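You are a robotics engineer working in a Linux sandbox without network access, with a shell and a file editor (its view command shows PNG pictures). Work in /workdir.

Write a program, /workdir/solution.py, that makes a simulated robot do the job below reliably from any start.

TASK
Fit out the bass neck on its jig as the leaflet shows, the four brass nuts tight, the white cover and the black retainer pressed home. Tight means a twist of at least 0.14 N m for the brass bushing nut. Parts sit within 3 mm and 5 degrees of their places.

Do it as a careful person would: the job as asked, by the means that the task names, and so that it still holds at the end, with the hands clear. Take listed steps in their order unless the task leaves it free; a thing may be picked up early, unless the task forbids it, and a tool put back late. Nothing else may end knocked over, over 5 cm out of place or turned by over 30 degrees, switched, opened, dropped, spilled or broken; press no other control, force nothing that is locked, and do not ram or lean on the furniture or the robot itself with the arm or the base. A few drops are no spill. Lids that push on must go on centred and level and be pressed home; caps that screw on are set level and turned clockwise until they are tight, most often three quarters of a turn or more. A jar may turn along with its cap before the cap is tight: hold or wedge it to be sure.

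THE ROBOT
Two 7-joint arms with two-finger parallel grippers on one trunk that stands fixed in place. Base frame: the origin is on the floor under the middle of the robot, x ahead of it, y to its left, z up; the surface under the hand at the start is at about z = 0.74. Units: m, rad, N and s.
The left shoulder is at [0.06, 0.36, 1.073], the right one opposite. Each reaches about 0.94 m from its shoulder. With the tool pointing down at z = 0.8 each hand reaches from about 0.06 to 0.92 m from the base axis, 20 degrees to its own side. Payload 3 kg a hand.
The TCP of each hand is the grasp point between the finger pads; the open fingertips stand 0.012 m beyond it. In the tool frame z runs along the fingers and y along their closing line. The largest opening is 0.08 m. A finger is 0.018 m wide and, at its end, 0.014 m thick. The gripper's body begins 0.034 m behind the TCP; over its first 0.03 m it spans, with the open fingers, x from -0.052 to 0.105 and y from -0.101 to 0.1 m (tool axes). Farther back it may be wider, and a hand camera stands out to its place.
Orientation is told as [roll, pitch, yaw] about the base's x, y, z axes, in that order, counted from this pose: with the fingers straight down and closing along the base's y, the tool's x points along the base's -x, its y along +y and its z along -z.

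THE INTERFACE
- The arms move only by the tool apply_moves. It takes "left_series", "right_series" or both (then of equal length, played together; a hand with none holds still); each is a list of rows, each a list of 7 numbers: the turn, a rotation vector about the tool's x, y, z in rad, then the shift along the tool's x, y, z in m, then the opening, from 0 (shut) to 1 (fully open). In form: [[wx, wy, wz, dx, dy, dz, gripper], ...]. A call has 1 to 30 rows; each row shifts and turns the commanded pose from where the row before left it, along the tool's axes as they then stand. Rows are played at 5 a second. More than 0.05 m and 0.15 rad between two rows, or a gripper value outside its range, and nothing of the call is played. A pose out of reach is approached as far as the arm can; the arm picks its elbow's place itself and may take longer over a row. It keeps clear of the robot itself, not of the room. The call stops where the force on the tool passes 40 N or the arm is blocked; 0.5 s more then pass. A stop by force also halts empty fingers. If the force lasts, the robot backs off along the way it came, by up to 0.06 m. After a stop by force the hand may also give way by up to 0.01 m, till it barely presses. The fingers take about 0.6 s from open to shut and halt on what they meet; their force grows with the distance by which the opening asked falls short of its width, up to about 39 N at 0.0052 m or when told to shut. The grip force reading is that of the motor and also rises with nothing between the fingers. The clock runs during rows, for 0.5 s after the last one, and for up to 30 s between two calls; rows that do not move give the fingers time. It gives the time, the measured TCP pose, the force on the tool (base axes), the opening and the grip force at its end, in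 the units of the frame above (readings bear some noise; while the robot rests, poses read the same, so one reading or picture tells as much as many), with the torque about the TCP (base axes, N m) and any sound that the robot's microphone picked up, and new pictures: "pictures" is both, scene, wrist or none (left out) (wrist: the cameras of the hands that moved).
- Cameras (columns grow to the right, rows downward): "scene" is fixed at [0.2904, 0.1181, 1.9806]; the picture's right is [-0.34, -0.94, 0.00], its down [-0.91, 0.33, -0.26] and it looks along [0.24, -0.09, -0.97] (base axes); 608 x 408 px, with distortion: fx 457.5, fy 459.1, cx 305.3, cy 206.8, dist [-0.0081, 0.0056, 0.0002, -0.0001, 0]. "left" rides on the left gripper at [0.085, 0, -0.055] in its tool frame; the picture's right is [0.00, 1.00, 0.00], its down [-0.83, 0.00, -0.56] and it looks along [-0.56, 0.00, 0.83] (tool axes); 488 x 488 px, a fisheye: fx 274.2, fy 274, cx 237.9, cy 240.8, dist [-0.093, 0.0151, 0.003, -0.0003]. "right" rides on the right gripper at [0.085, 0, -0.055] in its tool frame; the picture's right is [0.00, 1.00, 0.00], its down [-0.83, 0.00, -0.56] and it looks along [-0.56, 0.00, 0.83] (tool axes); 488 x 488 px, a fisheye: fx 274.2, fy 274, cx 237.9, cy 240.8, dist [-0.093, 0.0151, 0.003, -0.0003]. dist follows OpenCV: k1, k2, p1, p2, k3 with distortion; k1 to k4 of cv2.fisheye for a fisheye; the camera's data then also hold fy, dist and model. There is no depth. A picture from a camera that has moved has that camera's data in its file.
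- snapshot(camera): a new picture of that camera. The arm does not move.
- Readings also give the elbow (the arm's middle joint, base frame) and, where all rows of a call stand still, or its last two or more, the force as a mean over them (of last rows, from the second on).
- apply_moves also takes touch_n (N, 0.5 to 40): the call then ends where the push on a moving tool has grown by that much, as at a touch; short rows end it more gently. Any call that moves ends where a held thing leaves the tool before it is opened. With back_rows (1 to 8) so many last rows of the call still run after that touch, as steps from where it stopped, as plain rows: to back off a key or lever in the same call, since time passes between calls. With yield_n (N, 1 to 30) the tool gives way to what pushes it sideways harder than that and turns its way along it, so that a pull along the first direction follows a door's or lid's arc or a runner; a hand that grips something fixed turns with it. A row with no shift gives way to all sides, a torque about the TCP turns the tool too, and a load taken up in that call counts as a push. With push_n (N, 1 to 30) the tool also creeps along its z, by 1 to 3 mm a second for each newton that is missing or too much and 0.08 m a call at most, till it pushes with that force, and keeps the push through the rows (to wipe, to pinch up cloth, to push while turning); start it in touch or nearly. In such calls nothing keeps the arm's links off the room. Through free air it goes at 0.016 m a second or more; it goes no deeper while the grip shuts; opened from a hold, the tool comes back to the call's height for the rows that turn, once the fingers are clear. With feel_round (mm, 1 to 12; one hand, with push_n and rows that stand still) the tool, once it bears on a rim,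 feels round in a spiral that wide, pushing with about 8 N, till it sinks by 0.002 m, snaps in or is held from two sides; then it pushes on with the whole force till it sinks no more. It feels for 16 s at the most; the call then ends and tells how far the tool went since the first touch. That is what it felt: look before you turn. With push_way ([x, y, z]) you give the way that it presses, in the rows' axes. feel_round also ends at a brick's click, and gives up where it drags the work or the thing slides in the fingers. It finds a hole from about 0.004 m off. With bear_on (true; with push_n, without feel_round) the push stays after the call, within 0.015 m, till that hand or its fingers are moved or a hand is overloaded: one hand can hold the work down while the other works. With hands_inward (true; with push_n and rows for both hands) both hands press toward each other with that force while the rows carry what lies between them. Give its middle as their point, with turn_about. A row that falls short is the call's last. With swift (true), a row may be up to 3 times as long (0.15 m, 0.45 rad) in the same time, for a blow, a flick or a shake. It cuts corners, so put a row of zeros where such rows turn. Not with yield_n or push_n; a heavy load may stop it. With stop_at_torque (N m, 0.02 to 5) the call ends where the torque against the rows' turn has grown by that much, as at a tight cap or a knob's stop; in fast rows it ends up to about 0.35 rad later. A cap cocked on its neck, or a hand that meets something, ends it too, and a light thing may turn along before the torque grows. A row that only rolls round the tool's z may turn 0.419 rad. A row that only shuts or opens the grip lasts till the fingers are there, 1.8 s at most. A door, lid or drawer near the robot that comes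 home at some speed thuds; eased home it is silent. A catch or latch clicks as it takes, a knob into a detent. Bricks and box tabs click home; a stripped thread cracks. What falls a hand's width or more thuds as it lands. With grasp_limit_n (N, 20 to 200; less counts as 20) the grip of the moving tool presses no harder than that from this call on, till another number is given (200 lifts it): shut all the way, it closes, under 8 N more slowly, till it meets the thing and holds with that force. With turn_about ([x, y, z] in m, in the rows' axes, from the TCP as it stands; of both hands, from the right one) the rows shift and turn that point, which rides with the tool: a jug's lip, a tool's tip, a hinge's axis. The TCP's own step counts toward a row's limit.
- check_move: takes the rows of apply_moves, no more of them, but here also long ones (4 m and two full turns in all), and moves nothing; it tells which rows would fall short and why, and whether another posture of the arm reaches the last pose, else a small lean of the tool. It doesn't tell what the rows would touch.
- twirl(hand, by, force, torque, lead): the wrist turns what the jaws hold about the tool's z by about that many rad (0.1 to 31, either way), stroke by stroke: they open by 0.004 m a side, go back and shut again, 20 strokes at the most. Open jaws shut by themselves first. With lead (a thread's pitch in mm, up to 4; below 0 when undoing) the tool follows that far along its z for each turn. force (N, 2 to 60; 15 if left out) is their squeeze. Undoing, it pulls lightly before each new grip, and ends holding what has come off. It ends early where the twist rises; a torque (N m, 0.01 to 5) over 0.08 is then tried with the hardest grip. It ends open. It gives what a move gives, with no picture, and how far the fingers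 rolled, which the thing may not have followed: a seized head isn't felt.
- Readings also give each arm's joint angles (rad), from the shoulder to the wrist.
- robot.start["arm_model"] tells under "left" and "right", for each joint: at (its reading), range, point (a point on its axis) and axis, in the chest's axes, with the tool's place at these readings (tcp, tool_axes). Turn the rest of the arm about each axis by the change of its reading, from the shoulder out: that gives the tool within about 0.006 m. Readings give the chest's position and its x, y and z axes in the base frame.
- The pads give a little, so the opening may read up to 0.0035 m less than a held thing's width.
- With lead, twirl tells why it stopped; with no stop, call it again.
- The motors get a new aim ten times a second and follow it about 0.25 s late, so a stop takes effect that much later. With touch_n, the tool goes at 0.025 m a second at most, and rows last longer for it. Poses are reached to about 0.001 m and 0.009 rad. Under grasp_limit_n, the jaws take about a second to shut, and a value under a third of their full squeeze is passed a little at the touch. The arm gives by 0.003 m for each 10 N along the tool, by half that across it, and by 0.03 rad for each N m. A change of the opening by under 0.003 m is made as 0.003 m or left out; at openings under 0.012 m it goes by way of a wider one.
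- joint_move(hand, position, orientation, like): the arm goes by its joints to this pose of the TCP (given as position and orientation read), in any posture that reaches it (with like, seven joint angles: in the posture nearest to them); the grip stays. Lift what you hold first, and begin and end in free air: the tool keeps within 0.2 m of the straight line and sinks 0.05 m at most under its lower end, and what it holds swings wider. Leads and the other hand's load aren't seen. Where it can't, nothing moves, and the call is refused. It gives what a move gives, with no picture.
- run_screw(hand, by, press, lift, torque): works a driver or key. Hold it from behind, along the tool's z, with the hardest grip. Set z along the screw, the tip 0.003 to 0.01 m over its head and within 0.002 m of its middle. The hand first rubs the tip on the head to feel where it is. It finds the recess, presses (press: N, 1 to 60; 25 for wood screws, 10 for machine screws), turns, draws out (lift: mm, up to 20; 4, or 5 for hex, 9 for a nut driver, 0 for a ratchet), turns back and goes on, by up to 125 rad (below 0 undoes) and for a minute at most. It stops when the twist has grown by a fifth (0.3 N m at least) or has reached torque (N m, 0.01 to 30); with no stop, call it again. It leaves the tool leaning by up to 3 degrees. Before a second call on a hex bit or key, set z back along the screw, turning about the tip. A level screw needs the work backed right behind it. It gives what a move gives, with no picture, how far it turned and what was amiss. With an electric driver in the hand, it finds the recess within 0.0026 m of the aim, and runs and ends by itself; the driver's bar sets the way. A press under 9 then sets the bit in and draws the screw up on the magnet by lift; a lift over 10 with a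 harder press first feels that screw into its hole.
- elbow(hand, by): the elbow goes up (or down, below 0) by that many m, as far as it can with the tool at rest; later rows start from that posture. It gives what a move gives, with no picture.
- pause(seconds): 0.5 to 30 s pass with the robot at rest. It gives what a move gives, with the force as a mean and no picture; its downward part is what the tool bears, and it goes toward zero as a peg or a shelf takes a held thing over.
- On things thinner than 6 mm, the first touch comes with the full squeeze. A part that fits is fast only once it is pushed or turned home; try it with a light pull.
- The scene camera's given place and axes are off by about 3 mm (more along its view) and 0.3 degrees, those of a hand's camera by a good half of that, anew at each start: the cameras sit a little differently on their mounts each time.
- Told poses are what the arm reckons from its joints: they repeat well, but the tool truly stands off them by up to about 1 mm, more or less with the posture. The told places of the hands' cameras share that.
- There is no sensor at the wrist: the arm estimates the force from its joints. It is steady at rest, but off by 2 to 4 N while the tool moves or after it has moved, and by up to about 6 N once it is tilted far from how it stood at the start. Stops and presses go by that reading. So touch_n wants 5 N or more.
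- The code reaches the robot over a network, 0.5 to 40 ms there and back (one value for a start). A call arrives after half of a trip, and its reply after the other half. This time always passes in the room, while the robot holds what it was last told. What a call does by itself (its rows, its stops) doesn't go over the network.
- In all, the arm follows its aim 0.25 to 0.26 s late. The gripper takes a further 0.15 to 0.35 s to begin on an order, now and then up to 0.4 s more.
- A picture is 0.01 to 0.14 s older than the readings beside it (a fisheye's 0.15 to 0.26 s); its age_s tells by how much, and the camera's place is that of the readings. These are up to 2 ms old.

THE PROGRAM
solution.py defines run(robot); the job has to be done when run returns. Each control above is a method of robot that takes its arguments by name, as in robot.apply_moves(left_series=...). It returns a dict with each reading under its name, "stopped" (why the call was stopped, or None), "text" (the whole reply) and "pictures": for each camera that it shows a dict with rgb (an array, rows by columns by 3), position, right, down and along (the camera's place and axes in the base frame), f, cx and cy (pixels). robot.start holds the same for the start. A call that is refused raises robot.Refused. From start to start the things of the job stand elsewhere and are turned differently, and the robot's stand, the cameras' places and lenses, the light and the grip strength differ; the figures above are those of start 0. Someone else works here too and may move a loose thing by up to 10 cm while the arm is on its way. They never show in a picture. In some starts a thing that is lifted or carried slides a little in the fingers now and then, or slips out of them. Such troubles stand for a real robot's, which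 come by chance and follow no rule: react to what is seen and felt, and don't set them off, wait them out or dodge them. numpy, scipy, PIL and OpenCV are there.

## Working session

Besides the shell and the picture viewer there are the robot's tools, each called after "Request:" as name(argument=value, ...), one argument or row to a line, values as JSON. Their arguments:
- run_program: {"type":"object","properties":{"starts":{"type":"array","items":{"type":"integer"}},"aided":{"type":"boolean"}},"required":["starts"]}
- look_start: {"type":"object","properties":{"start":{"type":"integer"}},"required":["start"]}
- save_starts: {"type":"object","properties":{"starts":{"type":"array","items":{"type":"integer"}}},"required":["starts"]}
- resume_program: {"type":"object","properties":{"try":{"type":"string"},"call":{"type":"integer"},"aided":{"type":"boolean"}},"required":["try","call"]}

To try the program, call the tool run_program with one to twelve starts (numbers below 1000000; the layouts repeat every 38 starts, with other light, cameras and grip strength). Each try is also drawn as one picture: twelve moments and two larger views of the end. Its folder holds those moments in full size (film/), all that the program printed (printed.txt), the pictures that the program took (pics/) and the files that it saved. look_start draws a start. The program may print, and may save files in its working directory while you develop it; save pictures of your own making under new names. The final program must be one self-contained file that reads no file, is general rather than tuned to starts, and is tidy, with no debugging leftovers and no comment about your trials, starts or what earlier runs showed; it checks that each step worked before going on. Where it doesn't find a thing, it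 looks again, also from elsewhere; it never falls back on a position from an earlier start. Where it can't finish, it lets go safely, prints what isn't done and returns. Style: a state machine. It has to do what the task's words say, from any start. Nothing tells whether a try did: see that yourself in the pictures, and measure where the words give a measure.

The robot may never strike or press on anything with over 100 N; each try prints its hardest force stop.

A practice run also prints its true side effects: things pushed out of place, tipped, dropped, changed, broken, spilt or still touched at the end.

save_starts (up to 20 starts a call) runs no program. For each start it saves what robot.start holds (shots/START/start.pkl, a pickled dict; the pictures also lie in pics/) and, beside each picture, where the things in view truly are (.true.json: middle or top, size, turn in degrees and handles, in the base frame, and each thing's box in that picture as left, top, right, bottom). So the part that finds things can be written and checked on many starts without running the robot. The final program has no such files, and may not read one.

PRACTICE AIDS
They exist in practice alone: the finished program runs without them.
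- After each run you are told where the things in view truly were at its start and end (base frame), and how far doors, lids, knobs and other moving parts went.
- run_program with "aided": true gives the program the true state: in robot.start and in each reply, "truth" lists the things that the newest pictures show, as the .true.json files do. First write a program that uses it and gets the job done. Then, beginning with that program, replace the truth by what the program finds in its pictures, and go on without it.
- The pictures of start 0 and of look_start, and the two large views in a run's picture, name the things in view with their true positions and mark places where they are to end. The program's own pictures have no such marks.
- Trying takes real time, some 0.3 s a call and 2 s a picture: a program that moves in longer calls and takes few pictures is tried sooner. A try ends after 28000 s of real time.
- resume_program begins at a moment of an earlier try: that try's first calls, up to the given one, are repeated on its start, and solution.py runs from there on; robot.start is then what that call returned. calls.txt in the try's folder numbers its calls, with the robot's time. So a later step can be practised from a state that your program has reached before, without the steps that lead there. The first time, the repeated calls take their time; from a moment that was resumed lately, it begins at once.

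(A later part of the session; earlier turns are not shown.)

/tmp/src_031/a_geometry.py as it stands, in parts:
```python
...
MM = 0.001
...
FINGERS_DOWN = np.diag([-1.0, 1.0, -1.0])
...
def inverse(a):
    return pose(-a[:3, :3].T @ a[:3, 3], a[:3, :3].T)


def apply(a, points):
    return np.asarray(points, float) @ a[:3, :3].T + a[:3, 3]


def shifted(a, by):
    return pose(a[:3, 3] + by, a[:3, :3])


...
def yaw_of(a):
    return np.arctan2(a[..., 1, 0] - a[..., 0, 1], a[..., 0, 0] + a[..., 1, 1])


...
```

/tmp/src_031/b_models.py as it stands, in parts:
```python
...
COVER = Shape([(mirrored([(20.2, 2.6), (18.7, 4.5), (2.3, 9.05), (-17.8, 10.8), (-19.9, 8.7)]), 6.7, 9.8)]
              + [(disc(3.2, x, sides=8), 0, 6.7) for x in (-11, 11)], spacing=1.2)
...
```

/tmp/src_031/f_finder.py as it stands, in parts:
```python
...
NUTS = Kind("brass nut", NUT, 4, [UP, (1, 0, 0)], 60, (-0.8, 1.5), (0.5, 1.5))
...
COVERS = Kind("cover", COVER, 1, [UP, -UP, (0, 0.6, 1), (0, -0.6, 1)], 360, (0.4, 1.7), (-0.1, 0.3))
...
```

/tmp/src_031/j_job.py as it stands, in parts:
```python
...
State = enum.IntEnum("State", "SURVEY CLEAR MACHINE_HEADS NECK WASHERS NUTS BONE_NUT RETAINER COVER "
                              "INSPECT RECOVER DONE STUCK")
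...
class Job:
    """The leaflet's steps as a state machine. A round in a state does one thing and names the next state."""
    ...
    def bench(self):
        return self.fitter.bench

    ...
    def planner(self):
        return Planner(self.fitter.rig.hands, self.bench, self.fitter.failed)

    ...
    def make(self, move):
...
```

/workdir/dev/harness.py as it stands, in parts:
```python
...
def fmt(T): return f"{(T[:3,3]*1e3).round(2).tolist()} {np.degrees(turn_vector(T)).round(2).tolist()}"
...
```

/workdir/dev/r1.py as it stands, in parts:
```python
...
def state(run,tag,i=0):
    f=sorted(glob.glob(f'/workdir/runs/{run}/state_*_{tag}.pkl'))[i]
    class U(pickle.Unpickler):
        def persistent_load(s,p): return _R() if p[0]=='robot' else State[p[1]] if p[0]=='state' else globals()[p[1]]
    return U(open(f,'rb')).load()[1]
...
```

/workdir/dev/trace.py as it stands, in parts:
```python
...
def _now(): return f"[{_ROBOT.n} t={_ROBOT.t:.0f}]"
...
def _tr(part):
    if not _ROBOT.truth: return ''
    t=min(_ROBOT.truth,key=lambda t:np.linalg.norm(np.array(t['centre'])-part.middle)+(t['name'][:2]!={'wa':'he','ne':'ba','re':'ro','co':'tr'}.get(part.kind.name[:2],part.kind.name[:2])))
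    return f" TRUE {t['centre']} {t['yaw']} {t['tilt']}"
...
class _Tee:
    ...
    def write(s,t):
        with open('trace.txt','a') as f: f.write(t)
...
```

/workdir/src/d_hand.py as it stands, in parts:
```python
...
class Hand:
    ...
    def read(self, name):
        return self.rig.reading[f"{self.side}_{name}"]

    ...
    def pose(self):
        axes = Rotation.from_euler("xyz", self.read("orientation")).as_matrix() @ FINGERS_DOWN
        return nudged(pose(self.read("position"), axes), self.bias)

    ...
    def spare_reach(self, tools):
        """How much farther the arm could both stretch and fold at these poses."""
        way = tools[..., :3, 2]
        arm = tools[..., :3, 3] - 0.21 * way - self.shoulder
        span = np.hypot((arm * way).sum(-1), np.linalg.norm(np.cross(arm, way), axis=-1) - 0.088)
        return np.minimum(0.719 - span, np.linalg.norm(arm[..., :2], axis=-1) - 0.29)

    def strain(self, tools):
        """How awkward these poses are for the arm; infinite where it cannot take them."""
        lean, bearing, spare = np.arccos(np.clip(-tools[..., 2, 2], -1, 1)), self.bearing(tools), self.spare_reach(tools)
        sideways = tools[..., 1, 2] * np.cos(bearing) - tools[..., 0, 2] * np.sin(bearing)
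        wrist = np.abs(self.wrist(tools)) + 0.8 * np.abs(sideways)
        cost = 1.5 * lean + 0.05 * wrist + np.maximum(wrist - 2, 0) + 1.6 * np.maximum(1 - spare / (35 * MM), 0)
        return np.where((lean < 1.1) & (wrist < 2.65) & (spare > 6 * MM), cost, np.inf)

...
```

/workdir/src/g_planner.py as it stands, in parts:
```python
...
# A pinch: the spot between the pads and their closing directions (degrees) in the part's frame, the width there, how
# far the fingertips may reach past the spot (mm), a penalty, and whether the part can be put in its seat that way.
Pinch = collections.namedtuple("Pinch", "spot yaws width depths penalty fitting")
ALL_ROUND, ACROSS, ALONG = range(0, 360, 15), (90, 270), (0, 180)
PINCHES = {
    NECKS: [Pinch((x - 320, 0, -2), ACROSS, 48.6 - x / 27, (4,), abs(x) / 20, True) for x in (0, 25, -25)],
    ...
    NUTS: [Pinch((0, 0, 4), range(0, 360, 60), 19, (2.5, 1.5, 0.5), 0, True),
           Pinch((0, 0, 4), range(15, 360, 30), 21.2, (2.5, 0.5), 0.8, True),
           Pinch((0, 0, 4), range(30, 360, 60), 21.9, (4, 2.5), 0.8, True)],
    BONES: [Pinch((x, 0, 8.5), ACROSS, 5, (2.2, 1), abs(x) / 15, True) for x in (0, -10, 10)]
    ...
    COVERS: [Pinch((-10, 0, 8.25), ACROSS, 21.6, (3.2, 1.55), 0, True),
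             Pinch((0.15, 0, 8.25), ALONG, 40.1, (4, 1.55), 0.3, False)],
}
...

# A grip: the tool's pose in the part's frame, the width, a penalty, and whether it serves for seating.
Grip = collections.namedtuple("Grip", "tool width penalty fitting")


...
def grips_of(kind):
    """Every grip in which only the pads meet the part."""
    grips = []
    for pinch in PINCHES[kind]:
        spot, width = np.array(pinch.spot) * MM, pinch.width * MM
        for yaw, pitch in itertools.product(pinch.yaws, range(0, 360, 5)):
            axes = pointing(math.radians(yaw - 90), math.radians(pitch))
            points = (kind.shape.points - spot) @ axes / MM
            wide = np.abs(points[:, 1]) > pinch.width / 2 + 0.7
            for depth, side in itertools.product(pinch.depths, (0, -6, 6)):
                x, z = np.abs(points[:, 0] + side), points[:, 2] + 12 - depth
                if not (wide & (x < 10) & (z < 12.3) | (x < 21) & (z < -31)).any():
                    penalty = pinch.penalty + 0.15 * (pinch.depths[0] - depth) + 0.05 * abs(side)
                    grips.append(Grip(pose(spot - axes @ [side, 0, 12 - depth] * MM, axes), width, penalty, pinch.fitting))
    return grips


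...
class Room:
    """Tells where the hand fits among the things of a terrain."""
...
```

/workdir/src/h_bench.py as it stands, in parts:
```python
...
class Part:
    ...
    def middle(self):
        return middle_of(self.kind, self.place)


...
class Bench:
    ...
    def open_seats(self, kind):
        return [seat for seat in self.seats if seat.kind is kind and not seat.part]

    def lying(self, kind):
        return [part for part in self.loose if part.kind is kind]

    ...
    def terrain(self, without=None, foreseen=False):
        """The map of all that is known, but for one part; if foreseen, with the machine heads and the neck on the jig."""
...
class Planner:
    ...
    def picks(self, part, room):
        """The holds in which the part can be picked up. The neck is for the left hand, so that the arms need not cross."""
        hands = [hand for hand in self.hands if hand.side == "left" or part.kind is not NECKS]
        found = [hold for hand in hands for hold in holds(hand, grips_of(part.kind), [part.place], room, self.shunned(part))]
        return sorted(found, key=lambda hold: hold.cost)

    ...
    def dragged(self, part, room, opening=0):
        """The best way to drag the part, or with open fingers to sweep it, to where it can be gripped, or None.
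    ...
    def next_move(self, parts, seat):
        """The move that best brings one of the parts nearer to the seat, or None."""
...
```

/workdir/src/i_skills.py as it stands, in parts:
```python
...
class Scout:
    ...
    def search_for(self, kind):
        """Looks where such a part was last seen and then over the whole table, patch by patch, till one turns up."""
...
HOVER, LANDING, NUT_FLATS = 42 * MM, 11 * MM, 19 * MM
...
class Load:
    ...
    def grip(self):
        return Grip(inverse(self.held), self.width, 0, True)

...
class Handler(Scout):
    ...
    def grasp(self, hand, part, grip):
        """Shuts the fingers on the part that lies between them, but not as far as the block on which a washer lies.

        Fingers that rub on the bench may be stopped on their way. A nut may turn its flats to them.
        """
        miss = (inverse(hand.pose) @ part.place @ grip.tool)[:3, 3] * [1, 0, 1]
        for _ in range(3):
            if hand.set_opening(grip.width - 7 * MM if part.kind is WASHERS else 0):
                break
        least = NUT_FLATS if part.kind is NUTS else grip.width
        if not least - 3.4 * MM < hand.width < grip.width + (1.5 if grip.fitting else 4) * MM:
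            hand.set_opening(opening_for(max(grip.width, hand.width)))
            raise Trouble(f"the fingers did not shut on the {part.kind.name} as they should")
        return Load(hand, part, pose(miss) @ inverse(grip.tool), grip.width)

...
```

```bash
cd /workdir && python3 - <<'E'
p='src/g_planner.py'; s=open(p).read()
def rep(a,b):
    global s
    assert a in s, a
    s=s.replace(a,b)
rep('''# far the fingertips may reach past the spot (mm), a penalty, and whether the part can be put in its seat that way.
Pinch = collections.namedtuple("Pinch", "spot yaws width depths penalty fitting")
ALL_ROUND, ACROSS, ALONG = range(0, 360, 15), (90, 270), (0, 180)
''','''# far the fingertips may reach past the spot (mm), a penalty, whether the part can be put in its seat that way, and by
# how much the width may shrink as the part turns to the pads.
Pinch = collections.namedtuple("Pinch", "spot yaws width depths penalty fitting give", defaults=[0])
ALL_ROUND, ACROSS, ALONG = range(0, 360, 15), (90, 270), (0, 180)
ASKEW = [yaw + by for yaw in ACROSS for by in (-27, -24, -12, 12, 24, 27)]
''')
rep("(2.5, 0.5), 0.8, True),","(2.5, 0.5), 0.8, True, 2.2),")
rep("(4, 2.5), 0.8, True)],","(4, 2.5), 0.8, True, 2.9)],")
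rep("""40.1, (4, 1.55), 0.3, False)],""","""40.1, (4, 1.55), 0.3, False),
             Pinch((14, 0, 8.25), ASKEW, 23, (2.5, 0.5), 3, False, 18)],""")
rep('''# A grip: the tool's pose in the part's frame, the width, a penalty, and whether it serves for seating.
Grip = collections.namedtuple("Grip", "tool width penalty fitting")
''','''# A grip: the tool's pose in the part's frame, the width, a penalty, whether it serves for seating, and the pinch's give.
Grip = collections.namedtuple("Grip", "tool width penalty fitting give", defaults=[0])
''')
rep('''                    grips.append(Grip(pose(spot - axes @ [side, 0, 12 - depth] * MM, axes), width, penalty, pinch.fitting))
''','''                    tool = pose(spot - axes @ [side, 0, 12 - depth] * MM, axes)
                    grips.append(Grip(tool, width, penalty, pinch.fitting, pinch.give * MM))
''')
open(p,'w').write(s)
p='src/i_skills.py'; s=open(p).read()
rep('''        least = NUT_FLATS if part.kind is NUTS else grip.width
        if not least - 3.4 * MM < hand.width <''','''        if not grip.width - grip.give - 3.4 * MM < hand.width <''')
rep('''        Fingers that rub on the bench may be stopped on their way. A nut may turn its flats to them.
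''','''        Fingers that rub on the bench may be stopped on their way.
''')
open(p,'w').write(s)
p='src/d_hand.py'; s=open(p).read()
rep("(wrist < 2.65)","(wrist < 2.76)")
open(p,'w').write(s)
E
cd dev; cat > q27.py <<'E'
from r1 import *
import time
t=time.time(); print(len(grips_of(COVERS)),time.time()-t)
for run,tag in (('031_start111','COVER'),('029_start73','COVER'),('031_start111','CLEAR')):
  job=state(run,tag,0); b=job.fitter.bench; part=b.lying(COVERS)[0]; P0=part.place
  pl=job.planner; h=pl.hands[0]
  for d in ([0,0,0],[2,0,0],[-1,-1,0],[1,3,0],[4,4,0]):
    part.place=shifted(P0,np.array(d)*MM); room=Room(b.terrain(part)); t=time.time()
    K=pl.picks(part,room); o=[]
    for k in K[:3]:
        T=k.place@k.grip.tool; q=apply(inverse(k.grip.tool),COVER.points)*1e3; m=(np.abs(q[:,0])<9)&(q[:,2]<12)
        o.append((round(k.cost,1),round(math.degrees(yaw_of(T[:3,:3]@FINGERS_DOWN))),round(math.degrees(math.acos(-T[2,2]))),round(h.spare_reach(T)*1e3),COVER.points[m,0].min().round(3)))
    print(run,d,len(K),[tuple(map(float,x)) for x in o],round(time.time()-t,1))
  part.place=P0; t=time.time(); m=pl.next_move([part],b.open_seats(COVERS)[0]); print(m and (type(m).__name__,m.cost,m.put.hand.side,fmt(m.put.place)),time.time()-t)
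E
python3 q27.py
```

```text
4416 0.10874485969543457
031_start111 [0, 0, 0] 6 [(6.3, -159.0, 45.0, 37.0, 0.009), (6.5, -159.0, 50.0, 38.0, 0.009), (6.5, -156.0, 35.0, 27.0, 0.008)] 0.1
031_start111 [2, 0, 0] 4 [(6.3, -159.0, 45.0, 35.0, 0.009), (6.5, -159.0, 50.0, 36.0, 0.009), (6.6, -159.0, 50.0, 32.0, 0.006)] 0.1
031_start111 [-1, -1, 0] 11 [(6.0, -159.0, 40.0, 33.0, 0.004), (6.0, -159.0, 45.0, 36.0, 0.005), (6.2, -159.0, 40.0, 35.0, 0.009)] 0.1
031_start111 [1, 3, 0] 4 [(6.3, -159.0, 45.0, 35.0, 0.009), (6.4, -159.0, 50.0, 36.0, 0.009), (6.6, -159.0, 50.0, 33.0, 0.006)] 0.1
031_start111 [4, 4, 0] 0 [] 0.1
('Move', np.float64(7.445870134151684), 'right', '[491.87, -137.93, 740.0] [-0.0, 0.0, -29.98]') 0.9807932376861572
029_start73 [0, 0, 0] 4 [(6.3, -159.0, 45.0, 36.0, 0.009), (6.5, -159.0, 50.0, 37.0, 0.009), (6.5, -159.0, 50.0, 33.0, 0.006)] 0.1
029_start73 [2, 0, 0] 3 [(6.4, -159.0, 45.0, 34.0, 0.009), (6.5, -159.0, 50.0, 35.0, 0.009), (6.8, -159.0, 50.0, 33.0, 0.009)] 0.1
029_start73 [-1, -1, 0] 8 [(6.2, -159.0, 40.0, 34.0, 0.009), (6.3, -159.0, 45.0, 37.0, 0.009), (6.4, -156.0, 35.0, 28.0, 0.008)] 0.1
029_start73 [1, 3, 0] 3 [(6.3, -159.0, 45.0, 35.0, 0.009), (6.5, -159.0, 50.0, 36.0, 0.009), (6.8, -159.0, 50.0, 34.0, 0.009)] 0.1
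029_start73 [4, 4, 0] 0 [] 0.1
('Move', np.float64(7.573325926784208), 'right', '[491.87, -140.93, 740.0] [-0.0, 0.0, -29.94]') 0.9801352024078369
031_start111 [0, 0, 0] 6 [(6.3, -159.0, 45.0, 37.0, 0.009), (6.5, -159.0, 50.0, 38.0, 0.009), (6.5, -156.0, 35.0, 27.0, 0.008)] 0.1
031_start111 [2, 0, 0] 4 [(6.3, -159.0, 45.0, 35.0, 0.009), (6.5, -159.0, 50.0, 36.0, 0.009), (6.6, -159.0, 50.0, 32.0, 0.006)] 0.1
031_start111 [-1, -1, 0] 11 [(6.0, -159.0, 40.0, 33.0, 0.004), (6.0, -159.0, 45.0, 36.0, 0.005), (6.2, -159.0, 40.0, 35.0, 0.009)] 0.1
031_start111 [1, 3, 0] 4 [(6.3, -159.0, 45.0, 35.0, 0.009), (6.4, -159.0, 50.0, 36.0, 0.009), (6.6, -159.0, 50.0, 33.0, 0.006)] 0.1
031_start111 [4, 4, 0] 0 [] 0.1
('Move', np.float64(7.424545445542026), 'right', '[581.87, -272.93, 740.0] [-0.0, 0.0, -29.98]') 0.6524257659912109
```

```bash
cd /workdir && sed -i 's/ASKEW, 23, (2.5, 0.5), 3, False, 18)/ASKEW, 23, (5, 3, 1), 3, False, 18)/' src/g_planner.py && cat > dev/far.py <<'E'


# ================= dev: only get the cover out =================
def _only_cover(self):
    f=self.fitter; parts=self.bench.lying(COVERS); self.n=getattr(self,'n',0)+1
    if self.n>5: return State.STUCK
    if not parts: f.search_for(COVERS); return State.CLEAR
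    part=parts[0]; f.doubt=part.middle; print(_now(),'cover at',fmt(part.place),_tr(part))
    if self.n==1: self.far=part.middle[0]>0.9
    if self.far:
        if part.middle[0]<0.8: return State.STUCK
        self.make(self.planner.next_move(parts,self.bench.open_seats(COVERS)[0]))
    else:
        if self.n>2: return State.STUCK
        self.make(self.planner.dragged(part,Room(self.bench.terrain(part)),WIDE_OPEN))
    return State.CLEAR
Job.clear=_only_cover
CAP=600
E
dev/build.sh trace.py far.py; cd dev; python3 q27.py | head -6; awk 'length>125 {print FILENAME": "FNR}' ../src/*.py
```

```text
2786 solution.py
5356 0.1531987190246582
031_start111 [0, 0, 0] 6 [(6.6, -159.0, 45.0, 36.0, 0.008), (6.8, -159.0, 50.0, 37.0, 0.009), (6.8, -156.0, 35.0, 27.0, 0.006)] 0.1
031_start111 [2, 0, 0] 4 [(6.6, -159.0, 45.0, 34.0, 0.008), (6.8, -159.0, 50.0, 35.0, 0.009), (6.9, -159.0, 50.0, 32.0, 0.005)] 0.1
031_start111 [-1, -1, 0] 9 [(6.5, -159.0, 40.0, 34.0, 0.008), (6.6, -159.0, 45.0, 37.0, 0.008), (6.7, -159.0, 45.0, 33.0, 0.004)] 0.1
031_start111 [1, 3, 0] 4 [(6.6, -159.0, 45.0, 35.0, 0.008), (6.7, -159.0, 50.0, 36.0, 0.009), (6.9, -159.0, 50.0, 32.0, 0.005)] 0.1
031_start111 [4, 4, 0] 0 [] 0.1
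../src/h_bench.py: 255
```

Request:
run_program(
  starts=[35,73,111,149,187,27,15],
  aided=true,
)

```text
start 35: the program ran to its end; ended at 358 s after 137 calls; force stops 0; side effects: none; picture: runs/032_start35/film.png
truly, at the start (base frame, m): machine head middle [0.523, -0.22, 0.767], turned -64.0 degrees; machine head middle [0.657, -0.421, 0.767], turned 25.0 degrees; machine head middle [0.535, -0.135, 0.767], turned -156.0 degrees; machine head middle [0.56, -0.344, 0.767], turned -85.0 degrees; bass neck middle [0.523, 0.307, 0.753], turned -87.0 degrees; headstock washer middle [0.675, -0.177, 0.757], turned -90.0 degrees; headstock washer middle [0.675, -0.229, 0.757], turned -90.0 degrees; headstock washer middle [0.675, -0.281, 0.757], turned -90.0 degrees; headstock washer middle [0.675, -0.333, 0.757], turned -90.0 degrees; bone string nut middle [0.81, 0.115, 0.746], turned 19.0 degrees; brass bushing nut middle [0.882, -0.348, 0.744], turned -89.0 degrees; brass bushing nut middle [0.6, -0.162, 0.744], turned -56.0 degrees; brass bushing nut middle [0.875, -0.222, 0.744], turned 149.0 degrees; brass bushing nut middle [0.858, -0.388, 0.744], turned -140.0 degrees; truss rod cover middle [0.924, -0.23, 0.745], turned 177.0 degrees; round string retainer middle [0.783, -0.364, 0.758], turned -74.0 degrees
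truly, at the end (base frame, m): machine head middle [0.523, -0.22, 0.767], turned -64.0 degrees; machine head middle [0.657, -0.421, 0.767], turned 25.0 degrees; machine head middle [0.535, -0.135, 0.767], turned -156.0 degrees; machine head middle [0.56, -0.344, 0.767], turned -85.0 degrees; bass neck middle [0.523, 0.307, 0.753], turned -87.0 degrees; headstock washer middle [0.675, -0.177, 0.757], turned -90.0 degrees; headstock washer middle [0.675, -0.229, 0.757], turned -90.0 degrees; headstock washer middle [0.675, -0.281, 0.757], turned -90.0 degrees; headstock washer middle [0.675, -0.333, 0.757], turned -90.0 degrees; bone string nut middle [0.81, 0.115, 0.746], turned 19.0 degrees; brass bushing nut middle [0.882, -0.348, 0.744], turned -89.0 degrees; brass bushing nut middle [0.6, -0.162, 0.744], turned -56.0 degrees; brass bushing nut middle [0.875, -0.222, 0.744], turned 149.0 degrees; brass bushing nut middle [0.858, -0.388, 0.744], turned -140.0 degrees; truss rod cover middle [0.952, -0.211, 0.745], turned -151.0 degrees; round string retainer middle [0.783, -0.364, 0.758], turned -74.0 degrees
CLEAR {'CLEAR': 4} [137 t=358] real 633

start 73: the program ran to its end; ended at 397 s after 146 calls; force stops 0; side effects: none; picture: runs/032_start73/film.png
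truly, at the start (base frame, m): machine head middle [0.523, -0.22, 0.767], turned -64.0 degrees; machine head middle [0.657, -0.421, 0.767], turned 25.0 degrees; machine head middle [0.535, -0.135, 0.767], turned -156.0 degrees; machine head middle [0.56, -0.344, 0.767], turned -85.0 degrees; bass neck middle [0.523, 0.307, 0.753], turned -87.0 degrees; headstock washer middle [0.675, -0.177, 0.757], turned -90.0 degrees; headstock washer middle [0.675, -0.229, 0.757], turned -90.0 degrees; headstock washer middle [0.675, -0.281, 0.757], turned -90.0 degrees; headstock washer middle [0.675, -0.333, 0.757], turned -90.0 degrees; bone string nut middle [0.81, 0.115, 0.746], turned 19.0 degrees; brass bushing nut middle [0.882, -0.348, 0.744], turned -89.0 degrees; brass bushing nut middle [0.6, -0.162, 0.744], turned -56.0 degrees; brass bushing nut middle [0.875, -0.221, 0.744], turned 149.0 degrees; brass bushing nut middle [0.858, -0.388, 0.744], turned -140.0 degrees; truss rod cover middle [0.924, -0.229, 0.745], turned 177.0 degrees; round string retainer middle [0.783, -0.364, 0.758], turned -74.0 degrees
truly, at the end (base frame, m): machine head middle [0.523, -0.22, 0.767], turned -64.0 degrees; machine head middle [0.657, -0.421, 0.767], turned 25.0 degrees; machine head middle [0.535, -0.135, 0.767], turned -156.0 degrees; machine head middle [0.56, -0.344, 0.767], turned -85.0 degrees; bass neck middle [0.523, 0.307, 0.753], turned -87.0 degrees; headstock washer middle [0.675, -0.177, 0.757], turned -90.0 degrees; headstock washer middle [0.675, -0.229, 0.757], turned -90.0 degrees; headstock washer middle [0.675, -0.281, 0.757], turned -90.0 degrees; headstock washer middle [0.675, -0.333, 0.757], turned -90.0 degrees; brass bushing nut middle [0.882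, -0.348, 0.744], turned -89.0 degrees; brass bushing nut middle [0.6, -0.162, 0.744], turned -56.0 degrees; brass bushing nut middle [0.858, -0.388, 0.744], turned -140.0 degrees; round string retainer middle [0.783, -0.364, 0.758], turned -74.0 degrees; headstock parts board middle [0.73, -0.255, 0.749], turned -90.0 degrees
CLEAR {'CLEAR': 4} [146 t=397] real 694

start 111: the program ran to its end; ended at 387 s after 141 calls; force stops 0; side effects: none; picture: runs/032_start111/film.png
truly, at the start (base frame, m): machine head middle [0.523, -0.22, 0.767], turned -64.0 degrees; machine head middle [0.657, -0.421, 0.767], turned 25.0 degrees; machine head middle [0.535, -0.135, 0.767], turned -156.0 degrees; machine head middle [0.56, -0.344, 0.767], turned -85.0 degrees; bass neck middle [0.523, 0.307, 0.753], turned -87.0 degrees; headstock washer middle [0.675, -0.177, 0.757], turned -90.0 degrees; headstock washer middle [0.675, -0.229, 0.757], turned -90.0 degrees; headstock washer middle [0.675, -0.281, 0.757], turned -90.0 degrees; headstock washer middle [0.675, -0.333, 0.757], turned -90.0 degrees; bone string nut middle [0.81, 0.115, 0.746], turned 19.0 degrees; brass bushing nut middle [0.882, -0.348, 0.744], turned -89.0 degrees; brass bushing nut middle [0.6, -0.162, 0.744], turned -56.0 degrees; brass bushing nut middle [0.875, -0.222, 0.744], turned 149.0 degrees; brass bushing nut middle [0.858, -0.388, 0.744], turned -140.0 degrees; truss rod cover middle [0.924, -0.23, 0.745], turned 177.0 degrees; round string retainer middle [0.783, -0.364, 0.758], turned -74.0 degrees
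truly, at the end (base frame, m): machine head middle [0.523, -0.22, 0.767], turned -64.0 degrees; machine head middle [0.657, -0.421, 0.767], turned 25.0 degrees; machine head middle [0.535, -0.135, 0.767], turned -156.0 degrees; machine head middle [0.56, -0.344, 0.767], turned -85.0 degrees; bass neck middle [0.523, 0.307, 0.753], turned -87.0 degrees; headstock washer middle [0.675, -0.177, 0.757], turned -90.0 degrees; headstock washer middle [0.675, -0.229, 0.757], turned -90.0 degrees; headstock washer middle [0.675, -0.281, 0.757], turned -90.0 degrees; headstock washer middle [0.675, -0.333, 0.757], turned -90.0 degrees; brass bushing nut middle [0.882, -0.348, 0.744], turned -89.0 degrees; brass bushing nut middle [0.6, -0.162, 0.744], turned -56.0 degrees; brass bushing nut middle [0.875, -0.222, 0.744], turned 149.0 degrees; brass bushing nut middle [0.858, -0.388, 0.744], turned -140.0 degrees; truss rod cover middle [0.932, -0.21, 0.745], turned -104.0 degrees; round string retainer middle [0.783, -0.364, 0.758], turned -74.0 degrees; headstock parts board middle [0.73, -0.255, 0.749], turned -90.0 degrees
CLEAR {'CLEAR': 4} [141 t=387] real 712

start 149: the program ran to its end; ended at 523 s after 173 calls; force stops 0; side effects: none; picture: runs/032_start149/film.png
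truly, at the start (base frame, m): machine head middle [0.523, -0.22, 0.767], turned -64.0 degrees; machine head middle [0.657, -0.421, 0.767], turned 25.0 degrees; machine head middle [0.535, -0.135, 0.767], turned -156.0 degrees; machine head middle [0.56, -0.344, 0.767], turned -85.0 degrees; bass neck middle [0.523, 0.307, 0.753], turned -87.0 degrees; headstock washer middle [0.675, -0.177, 0.757], turned -90.0 degrees; headstock washer middle [0.675, -0.229, 0.757], turned -90.0 degrees; headstock washer middle [0.675, -0.281, 0.757], turned -90.0 degrees; headstock washer middle [0.675, -0.333, 0.757], turned -90.0 degrees; bone string nut middle [0.81, 0.115, 0.746], turned 19.0 degrees; brass bushing nut middle [0.882, -0.348, 0.744], turned -89.0 degrees; brass bushing nut middle [0.6, -0.162, 0.744], turned -56.0 degrees; brass bushing nut middle [0.875, -0.221, 0.744], turned 149.0 degrees; brass bushing nut middle [0.858, -0.388, 0.744], turned -140.0 degrees; truss rod cover middle [0.924, -0.229, 0.745], turned 177.0 degrees; round string retainer middle [0.783, -0.364, 0.758], turned -74.0 degrees
truly, at the end (base frame, m): machine head middle [0.523, -0.22, 0.767], turned -64.0 degrees; machine head middle [0.657, -0.421, 0.767], turned 25.0 degrees; machine head middle [0.535, -0.135, 0.767], turned -156.0 degrees; machine head middle [0.56, -0.344, 0.767], turned -85.0 degrees; bass neck middle [0.523, 0.307, 0.753], turned -87.0 degrees; headstock washer middle [0.675, -0.177, 0.757], turned -90.0 degrees; headstock washer middle [0.675, -0.229, 0.757], turned -90.0 degrees; headstock washer middle [0.675, -0.281, 0.757], turned -90.0 degrees; headstock washer middle [0.675, -0.333, 0.757], turned -90.0 degrees; bone string nut middle [0.81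, 0.115, 0.746], turned 19.0 degrees; brass bushing nut middle [0.882, -0.348, 0.744], turned -89.0 degrees; brass bushing nut middle [0.6, -0.162, 0.744], turned -56.0 degrees; brass bushing nut middle [0.875, -0.221, 0.744], turned 149.0 degrees; brass bushing nut middle [0.858, -0.388, 0.744], turned -140.0 degrees; truss rod cover middle [0.942, -0.206, 0.745], turned -91.0 degrees; round string retainer middle [0.783, -0.364, 0.758], turned -74.0 degrees
RECOVER {'CLEAR': 5} [173 t=523] real 969

start 187: the program ran to its end; ended at 330 s after 141 calls; force stops 0; side effects: none; picture: runs/032_start187/film.png
truly, at the start (base frame, m): machine head middle [0.523, -0.22, 0.767], turned -64.0 degrees; machine head middle [0.657, -0.421, 0.767], turned 25.0 degrees; machine head middle [0.535, -0.135, 0.767], turned -156.0 degrees; machine head middle [0.56, -0.344, 0.767], turned -85.0 degrees; bass neck middle [0.523, 0.307, 0.753], turned -87.0 degrees; headstock washer middle [0.675, -0.177, 0.757], turned -90.0 degrees; headstock washer middle [0.675, -0.229, 0.757], turned -90.0 degrees; headstock washer middle [0.675, -0.281, 0.757], turned -90.0 degrees; headstock washer middle [0.675, -0.333, 0.757], turned -90.0 degrees; bone string nut middle [0.81, 0.115, 0.746], turned 19.0 degrees; brass bushing nut middle [0.882, -0.348, 0.744], turned -89.0 degrees; brass bushing nut middle [0.6, -0.162, 0.744], turned -56.0 degrees; brass bushing nut middle [0.875, -0.221, 0.744], turned 149.0 degrees; brass bushing nut middle [0.858, -0.388, 0.744], turned -140.0 degrees; truss rod cover middle [0.924, -0.229, 0.745], turned 177.0 degrees; round string retainer middle [0.783, -0.364, 0.758], turned -74.0 degrees
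truly, at the end (base frame, m): machine head middle [0.523, -0.22, 0.767], turned -64.0 degrees; machine head middle [0.657, -0.421, 0.767], turned 25.0 degrees; machine head middle [0.535, -0.135, 0.767], turned -156.0 degrees; machine head middle [0.56, -0.344, 0.767], turned -85.0 degrees; bass neck middle [0.523, 0.307, 0.753], turned -87.0 degrees; headstock washer middle [0.675, -0.177, 0.757], turned -90.0 degrees; headstock washer middle [0.675, -0.229, 0.757], turned -90.0 degrees; headstock washer middle [0.675, -0.281, 0.757], turned -90.0 degrees; headstock washer middle [0.675, -0.333, 0.757], turned -90.0 degrees; bone string nut middle [0.81, 0.115, 0.746], turned 19.0 degrees; brass bushing nut middle [0.882, -0.348, 0.744], turned -89.0 degrees; brass bushing nut middle [0.6, -0.162, 0.744], turned -56.0 degrees; brass bushing nut middle [0.875, -0.221, 0.744], turned 149.0 degrees; brass bushing nut middle [0.858, -0.388, 0.744], turned -140.0 degrees; truss rod cover middle [0.934, -0.221, 0.745], turned -161.0 degrees; round string retainer middle [0.783, -0.364, 0.758], turned -74.0 degrees
CLEAR {'CLEAR': 3} [141 t=330] real 620

start 27: the program ran to its end; ended at 190 s after 76 calls; force stops 0; side effects: none; picture: runs/032_start27/film.png
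truly, at the start (base frame, m): machine head middle [0.374, -0.012, 0.767], turned -31.0 degrees; machine head middle [0.29, 0.032, 0.767], turned 116.0 degrees; machine head middle [0.535, -0.23, 0.767], turned 13.0 degrees; machine head middle [0.389, -0.153, 0.767], turned 84.0 degrees; bass neck middle [0.346, 0.47, 0.753], turned -95.0 degrees; headstock washer middle [0.475, 0.023, 0.757], turned -90.0 degrees; headstock washer middle [0.475, -0.029, 0.757], turned -90.0 degrees; headstock washer middle [0.475, -0.081, 0.757], turned -90.0 degrees; headstock washer middle [0.475, -0.133, 0.757], turned -90.0 degrees; bone string nut middle [0.769, -0.113, 0.746], turned 104.0 degrees; brass bushing nut middle [0.338, -0.082, 0.744], turned -74.0 degrees; brass bushing nut middle [0.469, -0.224, 0.744], turned 85.0 degrees; brass bushing nut middle [0.517, -0.152, 0.752], turned -113.0 degrees; brass bushing nut middle [0.281, -0.07, 0.744], turned 118.0 degrees; truss rod cover middle [0.619, -0.095, 0.749], turned -116.0 degrees; round string retainer middle [0.528, 0.009, 0.758], turned -67.0 degrees
truly, at the end (base frame, m): machine head middle [0.374, -0.012, 0.767], turned -31.0 degrees; machine head middle [0.29, 0.032, 0.767], turned 116.0 degrees; machine head middle [0.535, -0.23, 0.767], turned 13.0 degrees; machine head middle [0.389, -0.153, 0.767], turned 84.0 degrees; bass neck middle [0.346, 0.47, 0.753], turned -95.0 degrees; headstock washer middle [0.475, 0.023, 0.757], turned -90.0 degrees; headstock washer middle [0.475, -0.029, 0.757], turned -90.0 degrees; headstock washer middle [0.475, -0.081, 0.757], turned -90.0 degrees; headstock washer middle [0.475, -0.133, 0.757], turned -90.0 degrees; bone string nut middle [0.769, -0.113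, 0.746], turned 104.0 degrees; brass bushing nut middle [0.338, -0.082, 0.744], turned -74.0 degrees; brass bushing nut middle [0.469, -0.224, 0.744], turned 85.0 degrees; brass bushing nut middle [0.517, -0.152, 0.752], turned -113.0 degrees; brass bushing nut middle [0.281, -0.07, 0.744], turned 118.0 degrees; truss rod cover middle [0.626, -0.125, 0.745], turned -90.0 degrees; round string retainer middle [0.528, 0.009, 0.758], turned -67.0 degrees
STUCK {} [76 t=190] real 345

start 15: the program ran to its end; ended at 222 s after 83 calls; force stops 0; side effects: none; picture: runs/032_start15/film.png
truly, at the start (base frame, m): machine head middle [0.427, -0.03, 0.767], turned 60.0 degrees; machine head middle [0.459, -0.308, 0.767], turned 149.0 degrees; machine head middle [0.491, -0.115, 0.767], turned -142.0 degrees; machine head middle [0.44, -0.212, 0.767], turned -160.0 degrees; bass neck middle [0.456, 0.392, 0.753], turned -91.0 degrees; headstock washer middle [0.575, -0.077, 0.757], turned -90.0 degrees; headstock washer middle [0.575, -0.129, 0.757], turned -90.0 degrees; headstock washer middle [0.575, -0.181, 0.757], turned -90.0 degrees; headstock washer middle [0.575, -0.233, 0.757], turned -90.0 degrees; bone string nut middle [0.517, -0.313, 0.746], turned -178.0 degrees; brass bushing nut middle [0.785, -0.211, 0.744], turned 115.0 degrees; brass bushing nut middle [0.565, -0.359, 0.744], turned -47.0 degrees; brass bushing nut middle [0.746, -0.004, 0.744], turned 114.0 degrees; brass bushing nut middle [0.51, -0.017, 0.744], turned 145.0 degrees; truss rod cover middle [0.677, -0.21, 0.753], turned 129.0 degrees; round string retainer middle [0.707, 0.157, 0.75], turned 21.0 degrees
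truly, at the end (base frame, m): machine head middle [0.427, -0.03, 0.767], turned 60.0 degrees; machine head middle [0.459, -0.308, 0.767], turned 149.0 degrees; machine head middle [0.491, -0.115, 0.767], turned -142.0 degrees; machine head middle [0.44, -0.212, 0.767], turned -160.0 degrees; bass neck middle [0.456, 0.392, 0.753], turned -91.0 degrees; headstock washer middle [0.575, -0.077, 0.757], turned -90.0 degrees; headstock washer middle [0.575, -0.129, 0.757], turned -90.0 degrees; headstock washer middle [0.575, -0.181, 0.757], turned -90.0 degrees; headstock washer middle [0.575, -0.233, 0.757], turned -90.0 degrees; bone string nut middle [0.517, -0.313, 0.746], turned -178.0 degrees; brass bushing nut middle [0.785, -0.211, 0.744], turned 115.0 degrees; brass bushing nut middle [0.565, -0.359, 0.744], turned -47.0 degrees; brass bushing nut middle [0.746, -0.004, 0.744], turned 114.0 degrees; brass bushing nut middle [0.51, -0.017, 0.744], turned 145.0 degrees; truss rod cover middle [0.621, -0.212, 0.753], turned 97.0 degrees; round string retainer middle [0.707, 0.157, 0.75], turned 21.0 degrees
STUCK {} [83 t=222] real 429
```

```bash
cd /workdir; for s in 35 73 111 149 187 27 15; do echo "== $s"; awk '/STATE CLEAR/{f=1} f' runs/032_start$s/trace.txt | grep -v "found in\|search_near\|STATE" | cut -c1-190 | head -16; done
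```

```text
== 35
[50 t=147] cover at [924.26, -229.01, 739.98] [-0.0, -0.0, 176.59]  TRUE [0.924, -0.23, 0.745] 177.0 0
[50 t=147] MOVE cover [924.0, -229.0, 745.0] spot right>right cost 7.8 lean 40,40 w23 p3.6
[52 t=154]  sure cover [-0.74, -0.19, -0.01] [0.0, 0.0, 0.31] s=0.97 n=86
[56 t=159]  grasp w 0.0291 want 0.023 miss None
CLEAR: the fingers did not shut on the cover as they should
[69 t=186]  examine cover [950.01, -208.59, 740.53] [-10.39, 40.57, -146.46] -> ['[949.87, -208.53, 740.7] [-10.39, 40.57, -146.46]']
[70 t=188] cover at [949.87, -208.53, 740.7] [-10.39, 40.57, -146.46]  TRUE [0.952, -0.211, 0.745] -151.0 31
CLEAR: no grip serves for the part as it lies
[82 t=205]  examine cover [949.87, -208.53, 740.7] [-10.39, 40.57, -146.46] -> ['[949.74, -208.67, 740.69] [-10.51, 40.46, -146.09]']
[83 t=207] cover at [949.74, -208.67, 740.69] [-10.51, 40.46, -146.09]  TRUE [0.952, -0.211, 0.745] -151.0 31
CLEAR: no grip serves for the part as it lies
[95 t=225]  examine cover [949.74, -208.67, 740.69] [-10.51, 40.46, -146.09] -> ['[949.68, -208.82, 740.68] [-10.46, 40.5, -146.24]']
[96 t=227] cover at [949.68, -208.82, 740.68] [-10.46, 40.5, -146.24]  TRUE [0.952, -0.211, 0.745] -151.0 31
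CLEAR: no grip serves for the part as it lies
[108 t=246]  examine cover [949.68, -208.82, 740.68] [-10.46, 40.5, -146.24] -> ['[949.8, -208.7, 740.7] [-10.46, 40.51, -146.25]']
[132 t=338]  examine cover [650.97, -404.64, 740.04] [-0.0, 0.0, -63.95] -> []
== 73
[50 t=141] cover at [925.08, -229.86, 739.95] [-0.0, -0.0, 176.96]  TRUE [0.924, -0.229, 0.745] 177.0 0
[50 t=141] MOVE cover [925.0, -230.0, 745.0] spot right>right cost 7.9 lean 45,45 w23 p3.6
[53 t=153]  sure cover [-1.36, -1.4, -0.01] [0.0, 0.0, 0.3] s=0.96 n=86
[57 t=157]  grasp w 0.029 want 0.023 miss None
CLEAR: the fingers did not shut on the cover as they should
[70 t=185]  examine cover [932.86, -205.72, 740.56] [-14.12, 37.17, -134.2] -> ['[932.83, -205.74, 740.67] [-14.16, 37.13, -134.05]']
[71 t=187] cover at [932.83, -205.74, 740.67] [-14.16, 37.13, -134.05]  TRUE [0.935, -0.206, 0.745] -138.0 31
CLEAR: no grip serves for the part as it lies
[83 t=206]  examine cover [932.83, -205.74, 740.67] [-14.16, 37.13, -134.05] -> ['[932.63, -205.53, 740.65] [-14.2, 37.1, -133.93]']
[84 t=208] cover at [932.63, -205.53, 740.65] [-14.2, 37.1, -133.93]  TRUE [0.935, -0.206, 0.745] -138.0 31
CLEAR: no grip serves for the part as it lies
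[96 t=227]  examine cover [932.63, -205.53, 740.65] [-14.2, 37.1, -133.93] -> ['[932.81, -205.76, 740.67] [-14.18, 37.12, -134.0]']
[97 t=229] cover at [932.81, -205.76, 740.67] [-14.18, 37.12, -134.0]  TRUE [0.935, -0.206, 0.745] -138.0 31
CLEAR: no grip serves for the part as it lies
[109 t=249]  examine cover [932.81, -205.76, 740.67] [-14.18, 37.12, -134.0] -> ['[932.94, -205.86, 740.66] [-14.13, 37.16, -134.18]']
[145 t=395]  examine cover [553.2, -158.72, 740.04] [-0.0, 0.0, -19.83] -> ['[553.44, -161.74, 740.76] [-30.69, -5.01, 18.11]']
== 111
[45 t=125] cover at [924.37, -229.1, 740.0] [-0.0, -0.0, 177.04]  TRUE [0.924, -0.23, 0.745] 177.0 0
[45 t=125] MOVE cover [924.0, -229.0, 745.0] spot right>right cost 7.9 lean 45,45 w23 p3.6
[48 t=138]  sure cover [-0.99, -0.51, -0.02] [0.0, 0.0, 0.2] s=0.90 n=86
[52 t=142]  grasp w 0.029 want 0.023 miss None
CLEAR: the fingers did not shut on the cover as they should
[65 t=170]  examine cover [933.98, -210.69, 740.65] [21.74, -28.23, -101.91] -> ['[933.72, -210.57, 740.69] [21.81, -28.13, -101.56]']
[66 t=172] cover at [933.72, -210.57, 740.69] [21.81, -28.13, -101.56]  TRUE [0.932, -0.21, 0.745] -104.0 31
CLEAR: no grip serves for the part as it lies
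[78 t=192]  examine cover [933.72, -210.57, 740.69] [21.81, -28.13, -101.56] -> ['[933.8, -210.42, 740.73] [21.84, -28.09, -101.4]']
[79 t=193] cover at [933.8, -210.42, 740.73] [21.84, -28.09, -101.4]  TRUE [0.932, -0.21, 0.745] -104.0 31
CLEAR: no grip serves for the part as it lies
[91 t=212]  examine cover [933.8, -210.42, 740.73] [21.84, -28.09, -101.4] -> ['[934.05, -210.34, 740.69] [21.87, -28.04, -101.22]']
[92 t=213] cover at [934.05, -210.34, 740.69] [21.87, -28.04, -101.22]  TRUE [0.932, -0.21, 0.745] -104.0 31
CLEAR: no grip serves for the part as it lies
[104 t=233]  examine cover [934.05, -210.34, 740.69] [21.87, -28.04, -101.22] -> ['[933.88, -210.36, 740.71] [21.81, -28.13, -101.55]']
[140 t=385]  examine cover [537.93, -161.59, 740.03] [-0.0, 0.0, -151.64] -> ['[541.6, -146.34, 740.78] [30.63, -5.5, -19.84]']
== 149
[45 t=127] cover at [924.93, -228.12, 740.07] [-0.0, -0.0, 177.14]  TRUE [0.924, -0.229, 0.745] 177.0 0
[45 t=127] MOVE cover [925.0, -228.0, 745.0] spot right>right cost 7.9 lean 45,45 w23 p3.6
[48 t=140]  sure cover [0.07, -1.59, -0.01] [0.0, 0.0, 0.21] s=0.97 n=86
[52 t=144]  grasp w 0.029 want 0.023 miss None
CLEAR: the fingers did not shut on the cover as they should
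[62 t=168] cover at [942.34, -205.94, 749.81] [126.62, -127.93, -0.0]  TRUE [0.942, -0.206, 0.745] -91.0 180
CLEAR: no grip serves for the part as it lies
[73 t=188]  examine cover [942.34, -205.94, 749.81] [126.62, -127.93, -0.0] -> ['[942.28, -206.0, 749.86] [126.94, -127.61, -0.0]']
[74 t=190] cover at [942.28, -206.0, 749.86] [126.94, -127.61, -0.0]  TRUE [0.942, -0.206, 0.745] -91.0 180
CLEAR: no grip serves for the part as it lies
[86 t=210]  examine cover [942.28, -206.0, 749.86] [126.94, -127.61, -0.0] -> ['[942.35, -205.75, 749.9] [126.1, -128.45, -0.0]']
[87 t=212] cover at [942.35, -205.75, 749.9] [126.1, -128.45, -0.0]  TRUE [0.942, -0.206, 0.745] -91.0 180
CLEAR: no grip serves for the part as it lies
[99 t=233]  examine cover [942.35, -205.75, 749.9] [126.1, -128.45, -0.0] -> ['[942.49, -205.84, 749.77] [126.64, -127.91, -0.0]']
[153 t=450]  examine cover [651.88, 408.67, 742.68] [32.73, -26.38, -96.55] -> []
CLEAR: a cover is nowhere to be seen
== 187
[93 t=242] cover at [924.71, -228.71, 740.03] [-0.0, -0.0, 177.09]  TRUE [0.924, -0.229, 0.745] 177.0 0
[93 t=242] MOVE cover [925.0, -229.0, 745.0] spot right>right cost 7.9 lean 45,45 w23 p3.6
[96 t=252]  sure cover [-0.17, -0.39, 0.02] [-0.0, -0.0, 0.3] s=0.92 n=86
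[100 t=257]  grasp w 0.0289 want 0.023 miss None
CLEAR: the fingers did not shut on the cover as they should
[113 t=284]  examine cover [934.99, -223.28, 740.62] [7.64, -42.8, -154.51] -> ['[934.79, -223.5, 740.7] [7.53, -42.88, -154.8]']
[114 t=286] cover at [934.79, -223.5, 740.7] [7.53, -42.88, -154.8]  TRUE [0.934, -0.221, 0.745] -161.0 31
CLEAR: no grip serves for the part as it lies
[126 t=305]  examine cover [934.79, -223.5, 740.7] [7.53, -42.88, -154.8] -> ['[934.77, -223.64, 740.74] [7.54, -42.87, -154.78]']
[127 t=307] cover at [934.77, -223.64, 740.74] [7.54, -42.87, -154.78]  TRUE [0.934, -0.221, 0.745] -161.0 31
CLEAR: no grip serves for the part as it lies
[139 t=327]  examine cover [934.77, -223.64, 740.74] [7.54, -42.87, -154.78] -> ['[934.8, -223.5, 740.73] [7.6, -42.83, -154.62]']
== 27
[49 t=137] cover at [616.55, -95.34, 743.56] [-28.63, 3.29, -117.58]  TRUE [0.619, -0.095, 0.749] -116.0 27
[49 t=137] DRAG cover left 5.2 lean 25 by [ -4. -15.   0.]
[52 t=148]  sure cover [-0.26, 0.43, -0.03] [0.12, 1.44, -0.74] s=0.89 n=126
[61 t=163]  examine cover [611.79, -113.51, 743.53] [-30.08, 4.46, -117.93] -> ['[621.15, -107.77, 740.75] [-23.79, 25.07, -90.53]']
[61 t=163] cover at [621.15, -107.77, 740.75] [-23.79, 25.07, -90.53]  TRUE [0.624, -0.109, 0.745] -93.0 31
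[61 t=163] DRAG cover right 1.0 lean 5 by [ -0. -16.   0.]
[64 t=172]  sure cover [-0.11, -0.26, -0.0] [-0.0, 0.0, 0.06] s=0.65 n=151
[73 t=183]  examine cover [621.14, -126.63, 740.74] [-23.8, 25.06, -90.46] -> ['[622.69, -124.25, 740.79] [-24.29, 24.22, -87.45]']
[73 t=183] cover at [622.69, -124.25, 740.79] [-24.29, 24.22, -87.45]  TRUE [0.626, -0.125, 0.745] -90.0 31
Not done: machine heads, neck, washers, nuts, bone nut, retainer, cover
== 15
[58 t=170] cover at [615.06, -179.73, 748.58] [18.0, 33.05, 119.32]  TRUE [0.617, -0.179, 0.753] 123.0 31
[58 t=170] DRAG cover right 0.5 lean 0 by [  8. -14.   0.]
[60 t=178]  sure cover [-0.52, -0.07, -0.01] [0.0, -0.0, 0.29] s=0.71 n=146
[69 t=194]  examine cover [623.64, -196.1, 748.58] [17.93, 33.13, 119.59] -> ['[619.08, -195.83, 748.52] [18.48, 32.48, 117.26]']
[69 t=194] cover at [619.08, -195.83, 748.52] [18.48, 32.48, 117.26]  TRUE [0.621, -0.195, 0.753] 121.0 31
[69 t=194] DRAG cover right 0.5 lean 0 by [  8. -14.   0.]
[71 t=203]  sure cover [-0.02, -0.16, 0.0] [0.0, -0.0, 0.48] s=0.73 n=146
[80 t=217]  examine cover [628.86, -212.89, 748.53] [18.37, 32.61, 117.72] -> ['[618.94, -211.88, 748.59] [23.16, 26.09, 94.2]']
[80 t=217] cover at [618.94, -211.88, 748.59] [23.16, 26.09, 94.2]  TRUE [0.621, -0.212, 0.753] 97.0 31
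Not done: machine heads, neck, washers, nuts, bone nut, retainer, cover
```

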